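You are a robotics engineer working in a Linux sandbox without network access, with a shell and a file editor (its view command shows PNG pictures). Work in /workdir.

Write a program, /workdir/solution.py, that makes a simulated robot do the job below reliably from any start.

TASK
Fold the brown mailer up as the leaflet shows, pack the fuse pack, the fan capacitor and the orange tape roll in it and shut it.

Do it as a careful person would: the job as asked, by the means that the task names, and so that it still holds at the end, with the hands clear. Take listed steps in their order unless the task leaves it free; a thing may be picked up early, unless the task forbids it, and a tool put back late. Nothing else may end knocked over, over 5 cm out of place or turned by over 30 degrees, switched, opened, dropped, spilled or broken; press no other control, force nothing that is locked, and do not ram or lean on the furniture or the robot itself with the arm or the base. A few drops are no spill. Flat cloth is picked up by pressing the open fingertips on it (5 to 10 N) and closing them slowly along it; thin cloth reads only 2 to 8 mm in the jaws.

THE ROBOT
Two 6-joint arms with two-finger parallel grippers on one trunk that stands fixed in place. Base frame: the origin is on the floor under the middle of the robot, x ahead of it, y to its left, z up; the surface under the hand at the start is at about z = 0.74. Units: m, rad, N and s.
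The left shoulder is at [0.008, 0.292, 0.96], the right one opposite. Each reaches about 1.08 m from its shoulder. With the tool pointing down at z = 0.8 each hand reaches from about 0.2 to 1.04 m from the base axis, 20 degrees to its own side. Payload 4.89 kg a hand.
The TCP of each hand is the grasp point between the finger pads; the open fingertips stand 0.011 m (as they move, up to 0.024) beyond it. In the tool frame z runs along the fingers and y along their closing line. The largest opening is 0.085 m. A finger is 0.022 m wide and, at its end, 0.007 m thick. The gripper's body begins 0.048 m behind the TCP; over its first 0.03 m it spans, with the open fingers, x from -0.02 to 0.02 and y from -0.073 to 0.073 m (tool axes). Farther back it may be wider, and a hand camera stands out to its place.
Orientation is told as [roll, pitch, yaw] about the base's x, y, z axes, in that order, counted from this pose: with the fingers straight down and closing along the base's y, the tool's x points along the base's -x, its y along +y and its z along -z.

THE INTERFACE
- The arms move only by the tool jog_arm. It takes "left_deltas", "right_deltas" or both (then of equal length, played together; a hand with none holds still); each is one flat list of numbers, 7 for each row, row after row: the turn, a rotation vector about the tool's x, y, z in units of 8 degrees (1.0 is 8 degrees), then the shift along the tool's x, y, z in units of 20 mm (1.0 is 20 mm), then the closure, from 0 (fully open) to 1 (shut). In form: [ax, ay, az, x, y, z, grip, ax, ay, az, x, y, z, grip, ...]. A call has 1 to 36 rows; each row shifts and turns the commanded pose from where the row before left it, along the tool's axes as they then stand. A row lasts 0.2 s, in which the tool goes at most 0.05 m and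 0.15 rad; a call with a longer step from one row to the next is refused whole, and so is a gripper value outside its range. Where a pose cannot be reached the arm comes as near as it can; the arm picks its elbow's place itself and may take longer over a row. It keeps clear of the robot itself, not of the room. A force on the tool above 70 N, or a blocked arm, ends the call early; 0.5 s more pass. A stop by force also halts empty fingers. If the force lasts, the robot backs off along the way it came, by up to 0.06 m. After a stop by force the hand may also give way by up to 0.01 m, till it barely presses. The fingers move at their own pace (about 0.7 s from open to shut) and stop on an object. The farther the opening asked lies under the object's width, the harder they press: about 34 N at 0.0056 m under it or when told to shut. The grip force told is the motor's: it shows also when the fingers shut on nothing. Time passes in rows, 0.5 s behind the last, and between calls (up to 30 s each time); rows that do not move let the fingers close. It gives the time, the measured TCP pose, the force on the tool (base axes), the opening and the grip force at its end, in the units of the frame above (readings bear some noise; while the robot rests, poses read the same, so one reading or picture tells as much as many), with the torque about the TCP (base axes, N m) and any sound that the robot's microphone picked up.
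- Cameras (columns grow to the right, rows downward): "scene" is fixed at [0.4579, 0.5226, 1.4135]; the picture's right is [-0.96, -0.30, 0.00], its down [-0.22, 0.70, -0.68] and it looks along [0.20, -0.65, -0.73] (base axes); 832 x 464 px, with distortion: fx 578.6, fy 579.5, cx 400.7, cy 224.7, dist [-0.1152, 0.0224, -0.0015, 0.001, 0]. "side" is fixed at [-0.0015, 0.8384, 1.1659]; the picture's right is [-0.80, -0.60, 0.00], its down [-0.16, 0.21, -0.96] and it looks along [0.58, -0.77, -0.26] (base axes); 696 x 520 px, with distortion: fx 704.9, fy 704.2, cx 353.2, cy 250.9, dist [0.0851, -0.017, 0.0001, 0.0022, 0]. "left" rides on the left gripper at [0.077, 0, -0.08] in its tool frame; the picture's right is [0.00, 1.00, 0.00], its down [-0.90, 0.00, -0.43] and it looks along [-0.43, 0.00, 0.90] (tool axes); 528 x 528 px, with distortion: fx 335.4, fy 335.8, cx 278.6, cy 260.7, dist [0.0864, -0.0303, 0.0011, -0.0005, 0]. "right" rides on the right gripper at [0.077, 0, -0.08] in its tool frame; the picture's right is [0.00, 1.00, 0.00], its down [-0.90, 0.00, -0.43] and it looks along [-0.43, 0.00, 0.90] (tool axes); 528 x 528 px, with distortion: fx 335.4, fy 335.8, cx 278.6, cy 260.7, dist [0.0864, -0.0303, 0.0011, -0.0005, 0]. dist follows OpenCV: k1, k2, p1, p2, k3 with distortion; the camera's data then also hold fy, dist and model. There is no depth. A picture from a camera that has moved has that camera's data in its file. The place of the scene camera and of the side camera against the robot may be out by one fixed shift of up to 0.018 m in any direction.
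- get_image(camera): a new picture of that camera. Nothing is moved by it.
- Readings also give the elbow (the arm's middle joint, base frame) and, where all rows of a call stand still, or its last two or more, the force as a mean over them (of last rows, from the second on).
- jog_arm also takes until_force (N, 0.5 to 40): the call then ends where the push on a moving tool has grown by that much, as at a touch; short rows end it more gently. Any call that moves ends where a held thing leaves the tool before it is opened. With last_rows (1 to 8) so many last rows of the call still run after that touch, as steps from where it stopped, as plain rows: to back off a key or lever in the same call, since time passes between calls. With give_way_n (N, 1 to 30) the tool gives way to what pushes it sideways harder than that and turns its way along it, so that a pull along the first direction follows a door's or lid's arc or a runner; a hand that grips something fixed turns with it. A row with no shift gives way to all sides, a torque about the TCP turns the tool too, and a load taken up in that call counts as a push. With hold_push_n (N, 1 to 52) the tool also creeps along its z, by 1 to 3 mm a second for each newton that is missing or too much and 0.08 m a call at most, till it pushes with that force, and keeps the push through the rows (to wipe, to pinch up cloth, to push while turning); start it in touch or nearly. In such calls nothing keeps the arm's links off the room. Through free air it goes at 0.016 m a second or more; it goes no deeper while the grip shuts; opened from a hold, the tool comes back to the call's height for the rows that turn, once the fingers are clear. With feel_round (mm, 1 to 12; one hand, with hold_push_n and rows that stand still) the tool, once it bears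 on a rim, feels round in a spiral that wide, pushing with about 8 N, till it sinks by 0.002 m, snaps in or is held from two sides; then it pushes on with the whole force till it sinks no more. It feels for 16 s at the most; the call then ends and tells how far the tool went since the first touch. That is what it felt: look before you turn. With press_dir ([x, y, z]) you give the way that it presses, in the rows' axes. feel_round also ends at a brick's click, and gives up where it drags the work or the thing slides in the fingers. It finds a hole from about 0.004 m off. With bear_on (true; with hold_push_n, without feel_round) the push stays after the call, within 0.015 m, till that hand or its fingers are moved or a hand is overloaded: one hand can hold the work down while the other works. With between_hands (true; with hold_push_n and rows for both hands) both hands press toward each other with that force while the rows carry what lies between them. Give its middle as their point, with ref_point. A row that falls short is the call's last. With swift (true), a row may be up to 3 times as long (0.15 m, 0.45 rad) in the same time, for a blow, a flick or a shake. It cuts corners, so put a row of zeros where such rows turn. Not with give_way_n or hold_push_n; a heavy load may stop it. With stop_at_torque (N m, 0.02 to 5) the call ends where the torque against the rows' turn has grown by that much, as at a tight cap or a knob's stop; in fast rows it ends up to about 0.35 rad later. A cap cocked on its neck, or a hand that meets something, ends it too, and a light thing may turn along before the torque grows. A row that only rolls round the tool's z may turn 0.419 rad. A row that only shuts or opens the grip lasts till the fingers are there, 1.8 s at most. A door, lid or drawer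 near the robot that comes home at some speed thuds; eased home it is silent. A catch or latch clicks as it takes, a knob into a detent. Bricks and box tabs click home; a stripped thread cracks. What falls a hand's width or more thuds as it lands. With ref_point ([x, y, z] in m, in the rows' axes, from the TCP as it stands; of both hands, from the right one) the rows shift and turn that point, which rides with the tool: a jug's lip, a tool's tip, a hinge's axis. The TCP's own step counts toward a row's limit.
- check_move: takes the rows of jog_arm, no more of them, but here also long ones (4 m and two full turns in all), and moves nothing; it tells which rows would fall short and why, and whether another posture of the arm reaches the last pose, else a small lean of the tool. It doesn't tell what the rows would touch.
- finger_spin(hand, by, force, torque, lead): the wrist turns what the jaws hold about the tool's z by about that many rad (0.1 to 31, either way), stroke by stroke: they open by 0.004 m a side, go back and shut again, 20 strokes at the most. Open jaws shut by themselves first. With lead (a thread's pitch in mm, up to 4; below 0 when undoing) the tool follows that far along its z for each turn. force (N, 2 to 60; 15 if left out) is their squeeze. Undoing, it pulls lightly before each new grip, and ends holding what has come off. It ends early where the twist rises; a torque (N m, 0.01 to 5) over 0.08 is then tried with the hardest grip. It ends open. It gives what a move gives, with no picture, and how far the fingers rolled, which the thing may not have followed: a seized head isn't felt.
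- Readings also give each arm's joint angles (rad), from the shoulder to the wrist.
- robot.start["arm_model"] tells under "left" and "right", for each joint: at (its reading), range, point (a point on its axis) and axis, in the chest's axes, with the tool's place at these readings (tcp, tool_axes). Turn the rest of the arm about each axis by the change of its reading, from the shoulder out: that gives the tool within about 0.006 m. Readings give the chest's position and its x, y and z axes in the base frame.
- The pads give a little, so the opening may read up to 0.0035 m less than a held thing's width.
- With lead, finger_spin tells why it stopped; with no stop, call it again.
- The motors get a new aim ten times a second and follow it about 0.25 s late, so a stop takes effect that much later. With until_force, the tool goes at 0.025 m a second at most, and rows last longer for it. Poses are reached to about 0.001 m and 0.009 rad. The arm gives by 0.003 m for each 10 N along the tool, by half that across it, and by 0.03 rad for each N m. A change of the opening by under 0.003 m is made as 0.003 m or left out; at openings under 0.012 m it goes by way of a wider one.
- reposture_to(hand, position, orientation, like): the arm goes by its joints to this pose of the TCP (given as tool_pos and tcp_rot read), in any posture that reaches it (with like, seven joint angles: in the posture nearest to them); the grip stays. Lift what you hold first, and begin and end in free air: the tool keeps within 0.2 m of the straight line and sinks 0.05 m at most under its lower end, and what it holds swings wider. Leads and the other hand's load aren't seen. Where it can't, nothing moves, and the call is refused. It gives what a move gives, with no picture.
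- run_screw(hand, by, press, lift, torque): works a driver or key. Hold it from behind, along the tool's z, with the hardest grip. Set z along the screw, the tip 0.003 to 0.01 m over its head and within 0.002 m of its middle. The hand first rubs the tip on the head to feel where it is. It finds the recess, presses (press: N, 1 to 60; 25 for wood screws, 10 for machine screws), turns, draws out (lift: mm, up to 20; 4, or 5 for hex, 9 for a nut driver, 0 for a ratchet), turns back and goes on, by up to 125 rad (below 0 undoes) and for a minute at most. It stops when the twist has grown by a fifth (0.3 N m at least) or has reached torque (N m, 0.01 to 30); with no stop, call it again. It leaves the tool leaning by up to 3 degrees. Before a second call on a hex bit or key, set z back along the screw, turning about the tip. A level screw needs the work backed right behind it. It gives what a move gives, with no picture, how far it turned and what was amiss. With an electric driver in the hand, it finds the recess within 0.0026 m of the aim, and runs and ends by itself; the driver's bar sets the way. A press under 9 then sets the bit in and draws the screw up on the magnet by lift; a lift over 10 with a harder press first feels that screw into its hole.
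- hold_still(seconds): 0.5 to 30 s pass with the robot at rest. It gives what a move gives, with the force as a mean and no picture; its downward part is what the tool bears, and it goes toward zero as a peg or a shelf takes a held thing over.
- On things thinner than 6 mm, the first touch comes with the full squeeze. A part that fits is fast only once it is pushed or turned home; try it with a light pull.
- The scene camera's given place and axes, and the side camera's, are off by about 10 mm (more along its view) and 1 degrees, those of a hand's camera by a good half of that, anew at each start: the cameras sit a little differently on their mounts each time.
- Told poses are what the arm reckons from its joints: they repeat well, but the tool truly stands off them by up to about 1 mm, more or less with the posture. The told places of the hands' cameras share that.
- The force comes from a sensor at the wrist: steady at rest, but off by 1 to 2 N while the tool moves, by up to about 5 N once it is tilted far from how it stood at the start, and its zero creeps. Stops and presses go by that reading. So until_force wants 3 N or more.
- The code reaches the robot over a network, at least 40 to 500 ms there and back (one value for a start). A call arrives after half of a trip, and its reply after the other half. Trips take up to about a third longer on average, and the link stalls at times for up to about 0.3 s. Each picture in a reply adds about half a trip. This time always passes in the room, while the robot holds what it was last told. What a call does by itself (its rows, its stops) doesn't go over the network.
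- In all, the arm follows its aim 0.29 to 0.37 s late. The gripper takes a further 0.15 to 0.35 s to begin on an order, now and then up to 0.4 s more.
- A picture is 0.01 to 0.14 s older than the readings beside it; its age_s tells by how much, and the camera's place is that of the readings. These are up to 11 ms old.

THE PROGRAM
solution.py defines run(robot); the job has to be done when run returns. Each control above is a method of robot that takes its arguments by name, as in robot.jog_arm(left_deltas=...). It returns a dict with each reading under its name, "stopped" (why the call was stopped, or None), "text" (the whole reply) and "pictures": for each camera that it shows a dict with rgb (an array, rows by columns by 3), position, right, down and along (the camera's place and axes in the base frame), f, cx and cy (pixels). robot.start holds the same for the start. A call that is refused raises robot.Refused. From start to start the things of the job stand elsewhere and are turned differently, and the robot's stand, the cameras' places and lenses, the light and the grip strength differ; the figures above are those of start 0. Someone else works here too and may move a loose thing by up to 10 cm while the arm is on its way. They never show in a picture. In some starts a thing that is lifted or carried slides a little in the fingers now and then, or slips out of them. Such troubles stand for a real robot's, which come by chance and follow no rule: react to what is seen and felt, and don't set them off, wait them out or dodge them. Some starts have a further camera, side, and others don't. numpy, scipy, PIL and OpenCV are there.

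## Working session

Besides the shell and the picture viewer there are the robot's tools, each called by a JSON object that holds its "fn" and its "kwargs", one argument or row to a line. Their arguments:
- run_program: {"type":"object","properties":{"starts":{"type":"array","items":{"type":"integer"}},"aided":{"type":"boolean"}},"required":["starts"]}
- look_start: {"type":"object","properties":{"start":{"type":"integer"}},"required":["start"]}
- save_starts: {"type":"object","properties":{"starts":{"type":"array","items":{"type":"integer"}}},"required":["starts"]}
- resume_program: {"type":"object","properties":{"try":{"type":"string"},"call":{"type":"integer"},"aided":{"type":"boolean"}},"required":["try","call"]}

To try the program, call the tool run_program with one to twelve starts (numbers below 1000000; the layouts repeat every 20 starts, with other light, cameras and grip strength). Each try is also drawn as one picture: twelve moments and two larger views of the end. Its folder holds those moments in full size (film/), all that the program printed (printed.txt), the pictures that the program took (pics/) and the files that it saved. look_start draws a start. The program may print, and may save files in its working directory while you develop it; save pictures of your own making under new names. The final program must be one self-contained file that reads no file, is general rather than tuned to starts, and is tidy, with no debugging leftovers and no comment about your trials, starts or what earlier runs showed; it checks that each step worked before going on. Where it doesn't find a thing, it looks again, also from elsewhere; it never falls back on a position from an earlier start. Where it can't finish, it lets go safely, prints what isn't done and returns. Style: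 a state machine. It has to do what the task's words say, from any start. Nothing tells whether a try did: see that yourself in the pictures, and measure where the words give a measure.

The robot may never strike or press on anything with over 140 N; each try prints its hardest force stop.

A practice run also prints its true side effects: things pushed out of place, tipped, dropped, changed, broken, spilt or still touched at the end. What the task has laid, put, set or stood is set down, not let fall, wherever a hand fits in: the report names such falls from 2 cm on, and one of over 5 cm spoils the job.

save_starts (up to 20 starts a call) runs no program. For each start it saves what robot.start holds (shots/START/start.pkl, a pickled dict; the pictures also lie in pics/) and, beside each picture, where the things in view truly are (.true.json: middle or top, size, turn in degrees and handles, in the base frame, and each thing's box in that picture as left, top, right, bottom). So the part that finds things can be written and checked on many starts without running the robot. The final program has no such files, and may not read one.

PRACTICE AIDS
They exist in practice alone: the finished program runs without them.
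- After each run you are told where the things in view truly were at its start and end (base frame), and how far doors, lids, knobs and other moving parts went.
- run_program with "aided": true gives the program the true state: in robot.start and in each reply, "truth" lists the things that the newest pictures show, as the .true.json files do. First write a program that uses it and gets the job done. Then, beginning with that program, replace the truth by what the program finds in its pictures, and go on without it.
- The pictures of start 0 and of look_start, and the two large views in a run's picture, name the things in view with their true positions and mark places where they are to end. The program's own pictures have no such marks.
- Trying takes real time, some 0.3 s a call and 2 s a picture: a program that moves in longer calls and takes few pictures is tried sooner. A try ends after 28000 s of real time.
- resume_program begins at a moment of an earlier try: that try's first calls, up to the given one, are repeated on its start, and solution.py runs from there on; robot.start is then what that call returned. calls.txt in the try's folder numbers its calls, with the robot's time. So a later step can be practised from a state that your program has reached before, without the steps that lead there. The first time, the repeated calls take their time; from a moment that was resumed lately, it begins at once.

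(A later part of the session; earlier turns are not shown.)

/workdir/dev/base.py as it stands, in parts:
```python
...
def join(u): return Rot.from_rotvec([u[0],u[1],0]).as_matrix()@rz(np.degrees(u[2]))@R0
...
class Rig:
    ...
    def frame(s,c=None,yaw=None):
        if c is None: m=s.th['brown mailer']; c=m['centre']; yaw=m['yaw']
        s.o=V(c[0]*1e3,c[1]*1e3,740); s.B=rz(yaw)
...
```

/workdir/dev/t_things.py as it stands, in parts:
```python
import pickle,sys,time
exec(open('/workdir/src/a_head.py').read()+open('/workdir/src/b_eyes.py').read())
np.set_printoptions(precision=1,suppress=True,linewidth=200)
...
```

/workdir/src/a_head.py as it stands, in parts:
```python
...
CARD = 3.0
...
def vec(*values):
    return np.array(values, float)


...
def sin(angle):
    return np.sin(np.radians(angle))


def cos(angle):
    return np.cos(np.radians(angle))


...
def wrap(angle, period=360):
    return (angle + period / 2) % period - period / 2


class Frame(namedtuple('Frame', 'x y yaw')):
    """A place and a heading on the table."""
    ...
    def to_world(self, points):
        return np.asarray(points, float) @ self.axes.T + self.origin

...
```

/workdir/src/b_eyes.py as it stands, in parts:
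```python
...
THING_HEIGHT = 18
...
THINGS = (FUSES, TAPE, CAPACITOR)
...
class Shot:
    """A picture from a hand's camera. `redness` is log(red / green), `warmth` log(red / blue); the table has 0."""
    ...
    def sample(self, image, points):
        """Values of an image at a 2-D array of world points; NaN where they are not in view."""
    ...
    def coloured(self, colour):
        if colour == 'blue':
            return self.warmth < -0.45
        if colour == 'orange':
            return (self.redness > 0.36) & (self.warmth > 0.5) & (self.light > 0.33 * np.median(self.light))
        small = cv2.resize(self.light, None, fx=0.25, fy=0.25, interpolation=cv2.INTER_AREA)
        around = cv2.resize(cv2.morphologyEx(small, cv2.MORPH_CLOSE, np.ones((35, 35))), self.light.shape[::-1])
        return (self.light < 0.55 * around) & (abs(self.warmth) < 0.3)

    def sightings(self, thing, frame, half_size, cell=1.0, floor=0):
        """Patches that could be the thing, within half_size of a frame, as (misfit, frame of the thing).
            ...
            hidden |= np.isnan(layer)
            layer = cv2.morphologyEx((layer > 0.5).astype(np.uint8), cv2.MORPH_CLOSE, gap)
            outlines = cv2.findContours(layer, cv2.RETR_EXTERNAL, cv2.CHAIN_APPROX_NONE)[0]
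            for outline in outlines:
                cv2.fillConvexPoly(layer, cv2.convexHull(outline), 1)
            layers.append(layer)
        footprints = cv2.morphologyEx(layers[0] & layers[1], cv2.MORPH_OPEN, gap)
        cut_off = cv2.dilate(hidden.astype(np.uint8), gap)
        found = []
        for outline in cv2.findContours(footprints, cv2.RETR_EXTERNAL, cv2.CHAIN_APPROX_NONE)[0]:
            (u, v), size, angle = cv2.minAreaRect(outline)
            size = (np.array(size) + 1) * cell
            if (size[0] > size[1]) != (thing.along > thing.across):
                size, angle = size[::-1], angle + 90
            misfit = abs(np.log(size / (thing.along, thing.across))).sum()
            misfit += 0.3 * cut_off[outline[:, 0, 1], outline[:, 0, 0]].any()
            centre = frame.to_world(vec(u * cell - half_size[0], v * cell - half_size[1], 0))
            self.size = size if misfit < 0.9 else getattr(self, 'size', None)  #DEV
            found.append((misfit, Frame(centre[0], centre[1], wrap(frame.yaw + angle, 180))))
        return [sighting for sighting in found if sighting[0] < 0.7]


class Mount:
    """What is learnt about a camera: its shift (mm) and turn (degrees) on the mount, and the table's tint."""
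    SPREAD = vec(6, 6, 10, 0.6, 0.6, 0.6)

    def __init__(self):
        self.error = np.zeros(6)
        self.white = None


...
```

```bash
cd /workdir; ./lg '044*' 'roll_side:1(09[6-9]|1)' 24; ./lg 042_start12 'pick|look|inside|==|put_in' 16 200; ./lg 042_start15 . 8;  ./lg 042_start7 'TROU|pack|reach|inside' 6 200; ./lg 042_start4 '==|inside|put_in|set_down|push' 22 150
```

```text
## 044_start1: dev stop
180 roll_side:1096 l[-82 0 19]e[0 0 1]w28.1/3 F[0 -1 5][0 0 0] lfe93 lbe93 lo90 lt99 li62 ro90 rt93 ri87 |[-1 0 2] 
181 roll_side:1096 l[-86 6 19]e[-1 -1 1]w20.5/5 F[0 -4 5][1 4 0] lfe89 lbe89 lo89 lt80 li90 ro90 rt93 ri88 |[-1 3 2] y-1 
182 roll_side:1096 l[-89 13 18]e[-1 -2 0]w11.8/6 F[-2 -6 4][2 5 0] lo90 lt69 li109 ro90 rt93 ri88 |[1 5 2] y-2 
183 roll_side:1096 l[-89 13 18]e[0 -1 0]w11.8/6 F[-1 -5 5][1 6 0] lo90 lt69 li109 ro90 rt93 ri88 |[0 5 2] y-2 
184 roll_side:1099 l[-90 14 12]e[0 0 2]w11.8/7 F[-1 -3 8][1 6 1] lo90 lt69 li109 ro90 rt93 ri88 |[0 5 2] y-2 
185 roll_side:1099 l[-90 14 12]e[0 0 5]w11.8/5 F[-2 -4 13][0 6 0] lo90 lt69 li109 ro90 rt93 ri88 |[0 5 2] y-2 
186 roll_side:1099 l[-90 14 12]e[0 0 8]w11.8/5 F[-2 -5 19][1 4 0] lo90 lt69 li109 ro90 rt93 ri88 |[0 5 2] y-2 
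187 roll_side:1099 l[-89 14 11]e[0 0 10]w11.8/6 F[-3 -6 26][1 5 0] lo90 lt69 li109 ro90 rt93 ri88 |[0 4 2] y-2 
188 roll_side:1099 l[-90 14 11]e[0 0 13]w11.8/6 F[-5 -8 34][1 6 0] lo90 lt70 li109 ro90 rt93 ri88 |[0 4 2] y-2 
189 roll_side:1099 l[-89 14 11]e[0 0 16]w11.8/5 F[-5 -8 38][1 5 0] lo90 lt70 li109 ro90 rt93 ri88 |[0 4 2] y-2 
190 roll_side:1099 l[-89 14 11]e[0 0 19]w11.8/6 F[-6 -9 43][1 4 -1] lo90 lt70 li109 ro90 rt93 ri88 |[0 4 2] y-2 
191 roll_side:1102 l[-90 -8 87]e[0 0 -1]w22.0/0 F[0 0 0][-1 1 0] lo90 lt69 li109 ro90 rt93 ri88 |[-1 0 2] 
192 roll_side:1104 l[-87 0 77]e[1 0 15]w0.0/30 F[-3 -10 36][-1 3 -1] lo90 lt70 li109 ro90 rt93 ri88 |[-1 0 2] 
193 roll_side:1105 l[-88 0 110]w0.0/30 F[0 0 0][-1 1 0] lo90 lt70 li109 ro90 rt93 ri88 |[-1 0 2] 
194 roll_side:1110 l[-155 0 11]e[-1 0 0]w50.2/0 F[-3 -1 -1][-1 0 0] lo90 lt70 li109 ro90 rt93 ri88 |[-1 0 2] 
199 roll_side:1096 l[-83 0 18]e[-1 0 0]w28.1/0 F[0 0 2][-1 1 0] lo89 lt76 li86 ro90 rt93 ri88 |[-1 0 2] 
200 roll_side:1096 l[-86 7 18]e[-1 0 0]w20.5/1 F[-1 -1 0][1 2 1] lo89 lt78 li91 ro90 rt93 ri88 |[-1 1 2] y-1 
201 roll_side:1096 l[-89 13 18]e[-1 -1 0]w12.2/5 F[-2 -4 4][3 4 0] lo90 lt69 li108 ro90 rt93 ri88 |[0 4 2] y-2 
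202 roll_side:1096 l[-90 14 18]w9.9/0 F[-2 -1 -1][1 1 0] lo90 lt78 li102 ro90 rt93 ri88 |[0 0 2] stopped in row 3 (left hand): the held thing left the tool; the commanded
203 roll_side:1096 l[-90 14 18]w10.3/1 F[-2 0 0][0 1 1] lo90 lt78 li102 ro90 rt93 ri88 |[0 0 2] 
204 roll_side:1099 l[-90 14 11]e[0 0 1]w10.3/1 F[-3 1 3][1 0 1] lo90 lt80 li99 ro90 rt93 ri88 |[0 0 2] heard: click, click
205 roll_side:1102 l[-90 -8 88]w22.4/0 F[-1 -1 0][0 1 0] lo90 lt80 li99 ro90 rt93 ri88 |[0 0 2] 
206 roll_side:1104 l[-87 1 75]e[1 1 13]w0.0/31 F[1 -7 30][0 1 0] lo90 lt95 li86 ro90 rt93 ri88 |[0 0 2] 
207 roll_side:1105 l[-88 0 110]w0.0/31 F[0 -2 -1][0 0 1] lo90 lt95 li86 ro90 rt93 ri88 |[0 0 2] 
## 042_start12: Not done: "pack" and all steps after it, because the fan capacitor could not be packed.
329 look_into_box:1154 r[616 1 400]e[1 0 0]w85.2/0 F[0 -1 -1][0 -1 -1] F90 B89 L-8 lt93 rt92 ri88 |[0 -1 1] 
331 look_into_box:1155 r[478 -380 280]e[-2 0 0]w85.2/0 F[0 0 0][0 0 -1] lo90 lt93 li86 ro90 rt92 ri88 |[0 -1 1] 
inside ['fuse pack', 'orange tape roll', 'fan capacitor']
339 pick:931 r[656 -663 116]e[0 0 1]w85.2/0 F[0 -1 0][0 0 -1] lo90 lt93 li86 |[0 -1 1] 
341 pick:940 r[670 -667 31]w73.2/0 F[0 -1 0][-1 0 0] lo90 lt93 li86 |[0 -1 1] 
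342 pick:941 r[670 -667 6]e[0 0 1]w73.2/0 F[0 -1 0][0 0 0] lo90 lt93 li86 |[0 -1 1] 
343 pick:943 r[670 -667 3]e[0 0 1]w45.2/0 F[0 -1 0][0 0 0] lo90 lt93 li86 |[0 -1 1] 
344 pick:943 r[670 -667 3]e[0 0 1]w42.4/0 F[0 -1 0][0 0 0] lo90 lt93 li86 |[0 -1 1] 
345 pick:946 r[670 -667 104]e[0 0 1]w73.2/0 F[0 -1 0][0 0 -1] lo90 lt93 li86 |[0 -1 1] 
346 put_in:1206 r[479 -380 279]e[-1 0 -1]w85.2/0 F[0 -1 0][0 0 -1] lo90 lt93 li86 ro90 rt92 ri88 |[0 -1 1] 
== pack after call 347 box [635 0 -90] edge [548 0 0] lo90 lt93 li86 ro90 rt92 ri88 |[0 -1 1] {'fan ': '[670 -667 7]'} 62 {} true {'fuse': '[-9 27 12]', 'fan ': '[388 220 9]', 'oran': '[44 -19 12]'}
348 look_into_box:1153 r[615 -150 399]e[0 0 -1]w85.2/0 F[-1 0 0][0 -1 -1] F90 B89 L-8 ro90 rt92 ri88 |[0 -1 1] 
349 look_into_box:1154 r[616 0 400]e[1 -1 0]w85.2/0 F[0 -1 -1][0 -1 -2] F90 B89 L-8 lt93 rt92 ri88 |[0 -1 1] 
351 look_into_box:1155 r[480 -380 280]w85.2/0 F[-1 -1 0][0 0 0] lo90 lt93 li86 ro90 rt92 ri88 |[0 -1 1] 
inside ['fuse pack', 'orange tape roll', 'fan capacitor']
== end 358 lo90 lt93 li86 ro90 rt92 ri88 |[0 -1 1] 
## 042_start15: Not done: "shut" and all steps after it, because a pose is out of reach.
TROUBLE a pose is out of reach
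317 let_go:728 l[636 155 110]w53.2/0 F[1 1 1][1 -2 1] B91 L20 T51 lo90 lt93 li87 lw92 rt91 rw92 |[0 -1 1] 
318 let_go:730 l[637 154 260]e[1 -1 0]w53.2/0 F[1 1 1][0 -2 1] F90 B91 L20 T51 lt93 lw92 ro90 rt91 ri88 rw92 |[0 -1 1] 
319 let_go:731 l[480 380 280]w85.2/0 F[0 0 0][1 -2 1] F90 B91 L20 T51 lt93 lw92 ro90 rt91 ri88 rw92 |[0 -1 1] 
320 let_go:728 r[649 -2 194]e[-47 4 -48]w85.2/0 F[0 0 1][0 -2 1] F90 B91 L20 T51 lt93 lw92 ro90 rt91 ri88 rw92 |[0 -1 1] right hand out of reach, approached as far as the
321 let_go:730 r[646 -3 204]e[-2 -1 -56]w85.2/0 F[0 0 1][1 -2 1] F90 B91 L20 T51 lt93 lw92 ro90 rt91 ri88 rw92 |[0 -1 1] right hand out of reach, approached as far as the
322 pic scene
== end 322 F90 B91 L20 T51 lt93 lw92 ro90 rt91 ri88 rw92 |[0 -1 1] 
## 042_start7: Not done: "pack" and all steps after it, because a pose is out of reach.
inside ['fuse pack', 'orange tape roll', 'fan capacitor']
318 pack:1179 l[479 380 280]e[-1 0 0]w85.1/0 r[480 -379 280]e[0 1 0]w85.1/0 F[0 0 0][0 0 0] lo90 lt95 li86 ro90 rt81 ri98 |[-1 -2 2] 
321 pick:931 r[954 -614 114]e[-40 0 -1]w85.1/0 F[0 -1 0][0 0 1] L-7 lo90 lt95 li86 |[-1 -2 2] right hand out of reach, approached as far as the arm can: row 15 (row 15: joint 3 at its end (1 is at the
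TROUBLE a pose is out of reach
325 let_go:728 r[951 -613 124]e[-3 1 -47]w85.1/0 F[0 0 0][0 0 0] L-7 lo90 lt95 li86 |[-1 -2 2] right hand out of reach, approached as far as the arm can: row 6 (row 6: joint 3 at its end (1 is at the 
326 let_go:730 r[951 -612 134]e[0 0 -126]w85.1/0 F[0 0 0][0 -1 0] L-7 lo90 lt95 li86 |[-1 -2 2] right hand out of reach, approached as far as the arm can: row 1 (row 1: joint 3 at its end (1 is at the
## 042_start4: Not done: "pack" and all steps after it, because the box was not found.
214 set_down:968 r[16 -19 5]w58.0/0 F[0 0 0][0 1 2] F90 B89 lo90 li86 ro90 rt92 ri88 |[-1 -2 1] 
215 push_aside:1213 r[-27 -20 32]w0.0/22 F[0 0 0][0 1 1] F90 B89 L-7 lo90 lt93 li86 rt92 ri88 |[-1 -2 1] 
216 push_aside:1214 r[-27 -20 9]e[0 0 1]w0.0/22 F[0 0 0][0 1 2] F90 B89 lo90 lt93 li86 ro90 rt92 ri88 |[-1 -2 1] 
217 push_aside:1215 r[7 -20 9]e[1 0 1]w0.0/22 F[0 0 0][0 1 0] F90 B89 lo90 lt93 li86 ro90 rt92 ri88 |[0 -2 1] 
218 push_aside:1216 r[2 -20 8]e[1 0 0]w0.0/22 F[0 0 0][0 1 1] F90 B89 lo90 lt93 li86 ro90 rt92 ri88 |[0 -2 1] 
219 put_in:1204 r[16 -21 125]e[0 -1 0]w0.0/22 F[0 0 0][0 0 0] F90 B89 L-7 lt93 ro90 rt92 ri88 |[0 -2 1] 
220 put_in:1205 r[216 -51 186]e[0 -1 1]w0.0/22 F[0 0 0][-1 1 0] F90 B89 L-7 lt93 ro90 rt92 ri88 |[0 -2 1] 
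221 put_in:1206 r[480 -379 281]e[0 1 1]w85.1/0 F[0 0 0][1 0 1] lo90 lt93 li86 ro90 rt92 ri88 |[0 -2 1] 
== pack after call 222 box [563 0 -90] edge [400 0 0] lo90 lt93 li86 ro90 rt92 ri88 |[0 -2 1] {'oran': '[625 -478 -45]', 'fuse': '[689 331 0]', 'fan '
inside ['orange tape roll', 'fan capacitor']
240 put_in:1193 l[688 332 18]w68.9/14 F[1 0 -1][1 0 1] F90 B89 L-7 lo90 lt93 li86 rt92 |[-1 -2 1] 
242 put_in:1199 l[-6 25 35]e[1 1 -1]w68.9/14 F[0 1 0][0 1 0] F90 B89 L-7 lo90 lt93 li86 rt92 ri88 |[-1 -2 1] 
243 set_down:967 l[-7 26 11]e[0 0 2]w68.9/14 F[0 1 0][0 1 1] F90 B89 L-7 lo90 lt93 li86 ro90 ri88 |[-1 -2 1] stopped in row 7 (left hand): TOUCH
244 set_down:968 l[-7 27 6]w76.4/0 F[0 0 0][0 1 1] F90 B89 L-7 lo90 lt93 li86 ro90 ri88 |[-1 -2 1] 
245 put_in:1204 l[-7 0 125]w76.4/0 F[0 1 0][0 1 1] F90 B89 L-7 lo90 lt93 li86 rt92 |[-1 -2 1] 
246 put_in:1205 l[-207 -30 185]w76.4/0 F[0 1 0][0 1 0] F90 B89 L-7 lo90 lt93 li86 rt92 |[-1 -2 1] 
247 put_in:1206 l[480 380 280]w85.1/0 F[0 0 0][1 0 1] lo90 lt93 li86 ro90 rt92 ri88 |[-1 -2 1] 
== pack after call 248 box [563 -1 -90] edge [400 0 0] lo90 lt93 li86 ro90 rt92 ri88 |[-1 -2 1] {'fuse': '[688 332 0]', 'fan ': '[675 140 0]'} 59 {} t
inside ['fuse pack', 'orange tape roll', 'fan capacitor']
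262 put_in:1206 l[480 380 280]w85.1/0 F[0 0 0][1 0 1] F90 L-6 lt93 ro90 rt92 ri88 |[58 -31 1] y9 
== pack after call 263 box [563 -1 -90] edge [400 0 0] F90 L-6 lt93 ro90 rt92 ri88 |[58 -31 1] y9 {'fan ': '[676 139 -8]'} 55 {} true {'fuse': '[50 -2
== end 282 F90 L-6 lt93 ro90 rt92 ri88 |[58 -31 1] y9 
```

```bash
cd /workdir; ls runs/042_start12/pic_3[3-4]* runs/042_start4/pic_2[56]* | xargs -n1 basename | tr '\n' ' '; python3 - <<'E'
import pickle,numpy as np,cv2
fs=['042_start12/pic_330','042_start12/pic_334','042_start12/pic_340','042_start4/pic_255','042_start4/pic_258','042_start4/pic_261']
ims=[]
for f in fs:
    try: ims.append(cv2.resize(pickle.load(open(f'runs/{f}.pkl','rb'))[1]['rgb'][...,::-1],(440,440),interpolation=cv2.INTER_AREA))
    except Exception as e: ims.append(np.zeros((440,440,3),np.uint8)); print(f,e)
cv2.imwrite('v.png',np.vstack([np.hstack(ims[:3]),np.hstack(ims[3:])]))
E
```

```text
pic_330.pkl pic_333.pkl pic_334.pkl pic_336.pkl pic_337.pkl pic_340.pkl pic_347.pkl pic_251.pkl pic_254.pkl pic_255.pkl pic_257.pkl pic_258.pkl pic_261.pkl pic_263.pkl pic_266.pkl 
```

View /workdir/v.png

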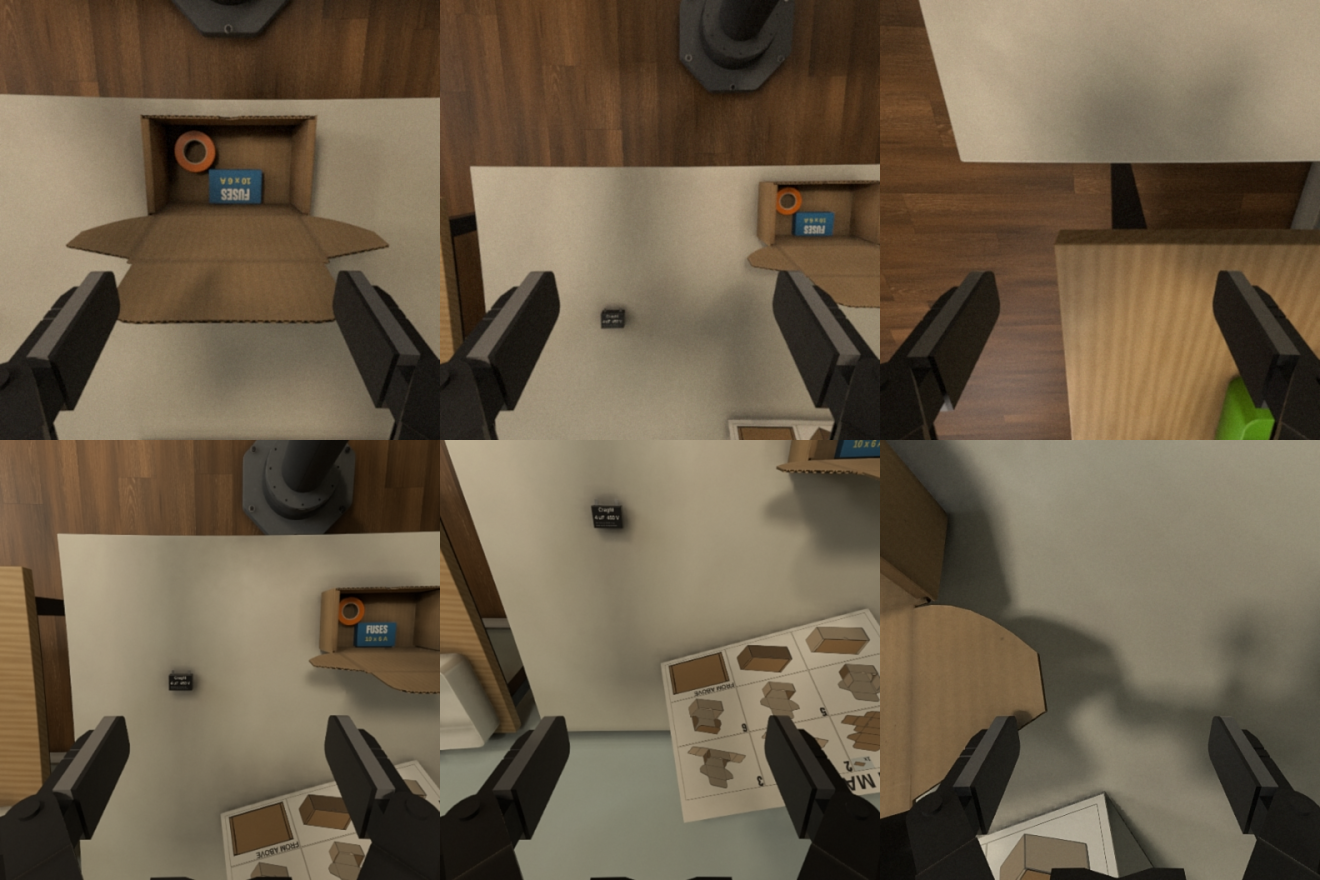

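```bash
cd /workdir; python3 - <<'E'
def sub(s,a,b):
    assert s.count(a)==1,(s.count(a),a); return s.replace(a,b)
def between(s,a,b,new):
    i=s.index(a); j=s.index(b,i); return s[:i]+new+s[j:]
p='src/b_eyes.py'; s=open(p).read()
s=between(s,"            self.size = size if","\n\nclass Mount",'''            place = Frame(centre[0], centre[1], wrap(frame.yaw + angle, 180))
            self.dbg.append((misfit, place, size, self.contrast(thing, place, floor)))  #DEV
            if misfit < 0.7:
                found.append((misfit, place))
        return found

    def contrast(self, thing, place, floor):
        """How dark a patch is against what lies round it, and the share of bare table round it."""
        x, y = np.meshgrid(np.linspace(-0.4, 0.4, 15) * thing.along, np.linspace(-0.4, 0.4, 15) * thing.across)
        top = place.to_world(np.dstack([x, y, floor + THING_HEIGHT + 0 * x]))
        angles, radii = np.meshgrid(np.arange(0, 360, 6), np.hypot(thing.along, thing.across) / 2 + vec(12, 18, 24))
        ring = place.to_world(np.dstack([radii * cos(angles), radii * sin(angles), floor + 0 * radii]))
        light, warmth = self.sample(self.light, ring), self.sample(self.warmth, ring)
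        seen = np.isfinite(light)
        bright = np.percentile(light[seen], 75) if seen.any() else 1
        bare = ((abs(warmth) < 0.22) & (light > 0.45 * bright))[seen].mean() if seen.any() else 0
        return np.nanpercentile(self.sample(self.light, top), 35) / bright, bare, np.nanmedian(self.sample(self.warmth, top))
''')
s=sub(s,"        found = []\n        for outline in cv2.findContours(footprints","        found = []\n        self.dbg = []  #DEV\n        for outline in cv2.findContours(footprints")
open(p,'w').write(s)
E
cat > dev/t_cap.py <<'E'
import sys,pickle,glob,warnings,numpy as np; warnings.simplefilter('ignore')
exec(''.join(open(f).read() for f in sorted(glob.glob('/workdir/src/[a-d]_*.py'))))
from multiprocessing import Pool
def one(f):
    cam,p,tr,m,box=pickle.load(open(f,'rb'))
    if cam=='scene' or 'rgb' not in p or m['white'] is None: return []
    mt=Mount(); mt.__dict__.update(m); sh=Shot(p,mt); T={t['name']:t for t in tr or []}; out=[]
    z=p['position'][2]-.74
    for th in THINGS:
        c=vec(*T[th.name]['centre'][:2])*1e3 if th.name in T else vec(9e3,0)
        inbox=th.name in T and T[th.name]['centre'][2]>.7505
        if abs(z-.4)<.005 and abs(p['position'][1])<.02: k='box'; sh.sightings(th,Frame(*box),(84,52),floor=CARD)
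        elif z<.3: k='near'; sh.sightings(th,Frame(*(vec(*p['position'][:2])*1e3+(70,0)),0),(130,130))
        elif z>.5: k='far'; sh.sightings(th,Frame(720,0,0),(330,680),2)
        else: continue
        for mis,pl,size,con in sh.dbg:
            if mis<1: out.append((th.name,k,np.linalg.norm(vec(pl.x,pl.y)-c)<28,inbox,mis,*con,*size,pl.x,pl.y,f))
    return out
if __name__=='__main__':
    R=sum(Pool(2).map(one,sorted(glob.glob('/workdir/runs/04[0-2]*/pic_*.pkl'))),[]); pickle.dump(R,open('/tmp/R.pkl','wb'))
E
time python3 dev/t_cap.py; python3 - <<'E'
import pickle,numpy as np
R=pickle.load(open('/tmp/R.pkl','rb')); np.set_printoptions(precision=2,suppress=True,linewidth=200)
print('misfit dark bare warmth along across: percentiles 0 5 50 95 100')
for n in ('fan capacitor','fuse pack','orange tape roll'):
  for k in ('far','near','box'):
    for ok in (True,False):
      A=np.array([r[4:10] for r in R if r[0]==n and r[1]==k and r[2]==ok and (not ok or r[3]==(k=='box'))])
      if len(A): print(n[:4],k,ok,len(A),*np.nanpercentile(A,[0,5,50,95,100],axis=0).T[:6 if ok else 4])
E
```

```text
misfit dark bare warmth along across: percentiles 0 5 50 95 100
fan  far True 111 [0.03 0.05 0.2  0.51 0.62] [0.25 0.25 0.29 0.36 0.41] [1. 1. 1. 1. 1.] [-0.11 -0.1  -0.05 -0.01  0.12] [32.   32.   37.36 42.07 44.53] [46.   48.   50.26 58.03 60.  ]
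fan  far False 233 [0.05 0.14 0.66 0.96 1.  ] [0.09 0.11 0.55 1.06 1.22] [0.02 0.04 0.42 1.   1.  ] [-0.98 -0.45  0.1   0.34  0.45]
fan  near True 12 [0.01 0.03 0.13 0.24 0.27] [0.21 0.21 0.23 0.25 0.25] [1. 1. 1. 1. 1.] [-0.1  -0.09 -0.05 -0.02 -0.02] [32.04 32.57 35.74 38.21 38.48] [47.31 48.25 50.87 55.37 56.3 ]
fan  near False 7 [0.25 0.26 0.44 0.45 0.45] [0.18 0.18 0.18 0.54 0.58] [0.33 0.33 0.34 0.77 0.78] [-0.78 -0.72  0.26  0.27  0.27]
fan  box False 21 [0.18 0.25 0.51 0.87 0.88] [0.07 0.1  0.45 1.05 1.17] [0.02 0.02 0.23 0.32 0.33] [-0.77 -0.72  0.51  0.57  0.63]
fuse far True 96 [0.02 0.02 0.1  0.4  0.51] [0.54 0.55 0.56 0.6  0.61] [1. 1. 1. 1. 1.] [-0.94 -0.89 -0.79 -0.6  -0.54] [42.   42.   46.   49.31 50.07] [58.   68.   70.   73.96 74.85]
fuse near True 13 [0.02 0.02 0.04 0.15 0.17] [0.53 0.53 0.55 0.58 0.6 ] [1. 1. 1. 1. 1.] [-1.16 -1.14 -1.04 -0.88 -0.82] [41.65 42.32 44.   47.41 48.68] [66.   66.74 70.35 74.34 76.8 ]
fuse box True 17 [0.06 0.06 0.13 0.16 0.17] [0.74 0.75 0.79 0.88 0.91] [0.   0.   0.   0.07 0.07] [-0.78 -0.76 -0.66 -0.59 -0.58] [45.72 45.92 50.   51.   51.  ] [70.   70.8  72.   73.2  73.99]
oran far True 87 [0.   0.05 0.08 0.2  0.8 ] [0.56 0.58 0.62 0.68 0.7 ] [0.65 1.   1.   1.   1.  ] [0.53 0.65 0.76 0.83 0.86] [34.   46.   48.   50.08 52.  ] [48. 48. 50. 52. 52.]
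oran far False 1 [0.95 0.95 0.95 0.95 0.95] [0.2 0.2 0.2 0.2 0.2] [0.39 0.39 0.39 0.39 0.39] [0.81 0.81 0.81 0.81 0.81]
oran near True 12 [0.02 0.03 0.06 0.1  0.1 ] [0.52 0.52 0.57 0.62 0.62] [0.61 0.62 1.   1.   1.  ] [0.82 0.84 0.95 1.06 1.06] [49.   49.05 49.79 50.72 51.  ] [49.79 49.79 51.2  52.   52.  ]
oran box True 20 [0.04 0.04 0.08 0.09 0.1 ] [0.59 0.61 0.65 0.73 0.74] [0.16 0.16 0.21 0.29 0.34] [0.61 0.61 0.65 0.69 0.69] [49. 49. 53. 54. 54.] [53.   53.   54.   55.41 55.45]
real	0m16.358s
user	0m24.072s
sys	0m8.010s
```

```bash
cd /workdir; python3 - <<'E'
def sub(s,a,b):
    assert s.count(a)==1,(s.count(a),a); return s.replace(a,b)
p='src/b_eyes.py'; s=open(p).read()
s=sub(s,"        return (self.light < 0.55 * around) & (abs(self.warmth) < 0.3)",
"""        grey = cv2.morphologyEx((abs(self.warmth) < 0.3).astype(np.uint8), cv2.MORPH_OPEN, np.ones((5, 5)))
        return (self.light < 0.55 * around) & (grey > 0)""")
open(p,'w').write(s)
E
python3 dev/t_cap.py; python3 - <<'E'
import pickle,numpy as np
R=pickle.load(open('/tmp/R.pkl','rb')); np.set_printoptions(precision=2,suppress=True,linewidth=200)
n='fan capacitor'
for k in ('far','near','box'):
    for ok in (True,False):
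      A=np.array([r[4:10] for r in R if r[0]==n and r[1]==k and r[2]==ok and (not ok or r[3]==(k=='box'))])
      if len(A): print(n[:4],k,ok,len(A),*np.nanpercentile(A,[0,5,50,95,100],axis=0).T[:6 if ok else 4])
for r in R:
    if r[0]==n and (r[1]=='box' or not r[2] and r[5]<.48 and r[6]>.75 and r[4]<.8): print(r[1],r[2],np.array(r[4:12]),r[-1][14:])
E
```

```text
fan  far True 111 [0.03 0.05 0.2  0.51 0.62] [0.25 0.25 0.29 0.36 0.41] [1. 1. 1. 1. 1.] [-0.11 -0.1  -0.05 -0.01  0.12] [32.   32.   37.36 42.07 44.53] [46.   48.   50.26 58.03 60.  ]
fan  far False 193 [0.05 0.19 0.62 0.95 1.  ] [0.09 0.11 0.42 0.89 0.93] [0.23 0.26 0.51 1.   1.  ] [-0.98 -0.26  0.13  0.36  0.45]
fan  near True 12 [0.01 0.03 0.13 0.24 0.27] [0.21 0.21 0.23 0.25 0.25] [1. 1. 1. 1. 1.] [-0.1  -0.09 -0.05 -0.02 -0.02] [32.04 32.57 35.74 38.21 38.48] [47.31 48.25 50.87 55.37 56.3 ]
fan  near False 7 [0.25 0.26 0.44 0.49 0.49] [0.18 0.18 0.18 0.54 0.58] [0.34 0.34 0.34 0.77 0.78] [-0.78 -0.72  0.26  0.27  0.27]
fan  box True 5 [0.22 0.24 0.34 0.49 0.49] [0.36 0.36 0.42 0.46 0.47] [0.17 0.17 0.24 0.26 0.26] [-0.02 -0.02 -0.01 -0.01 -0.01] [42.  42.6 46.  48.8 49. ] [49. 49. 50. 55. 55.]
fan  box False 6 [0.3  0.4  0.73 0.91 0.95] [0.09 0.09 0.1  0.1  0.11] [0.3  0.3  0.31 0.34 0.34] [0.46 0.46 0.5  0.53 0.53]
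far False [  0.62   0.39   0.97   0.02  28.    52.   951.   233.  ] 040_start0/pic_013.pkl
far False [  0.66   0.4    0.99   0.02  26.    50.   950.   232.  ] 040_start0/pic_040.pkl
far False [  0.66   0.41   0.76   0.39  22.93  36.98 984.85  31.32] 040_start0/pic_053.pkl
far False [  0.65   0.41   0.76   0.4   22.8   37.6  984.12  20.16] 041_start0/pic_182.pkl
far False [  0.79   0.4    1.     0.02  22.79  49.85 955.04 222.81] 041_start0/pic_235.pkl
box True [  0.47   0.36   0.24  -0.01  48.    55.   536.23  17.51] 041_start0/pic_257.pkl
box False [  0.75   0.1    0.3    0.53  25.    31.   595.6  -68.46] 042_start12/pic_224.pkl
box False [  0.71   0.1    0.33   0.5   28.    29.   597.05 -69.58] 042_start12/pic_250.pkl
box False [  0.3    0.1    0.3    0.47  32.    38.   602.19 -68.33] 042_start12/pic_270.pkl
box False [  0.71   0.1    0.33   0.5   27.    30.   596.38 -69.45] 042_start12/pic_310.pkl
box False [  0.95   0.11   0.3    0.46  19.72  32.24 589.07 -71.29] 042_start12/pic_330.pkl
box False [  0.79   0.09   0.34   0.52  20.61  36.4  594.25 -73.58] 042_start12/pic_350.pkl
near False [  0.25   0.46   0.78  -0.58  29.06  50.24 688.83 412.03] 042_start15/pic_020.pkl
box True [  0.22   0.42   0.26  -0.01  42.    49.   613.67  20.55] 042_start15/pic_264.pkl
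far False [  0.25   0.37   0.8    0.37  27.93  45.64 938.6  -91.2 ] 042_start4/pic_231.pkl
box True [  0.29   0.47   0.18  -0.02  45.    49.   542.7   18.34] 042_start7/pic_273.pkl
box True [  0.34   0.43   0.17  -0.02  46.    50.   541.94  18.12] 042_start7/pic_295.pkl
box True [  0.49   0.36   0.26  -0.01  49.    55.   537.59  18.4 ] 042_start7/pic_310.pkl
```

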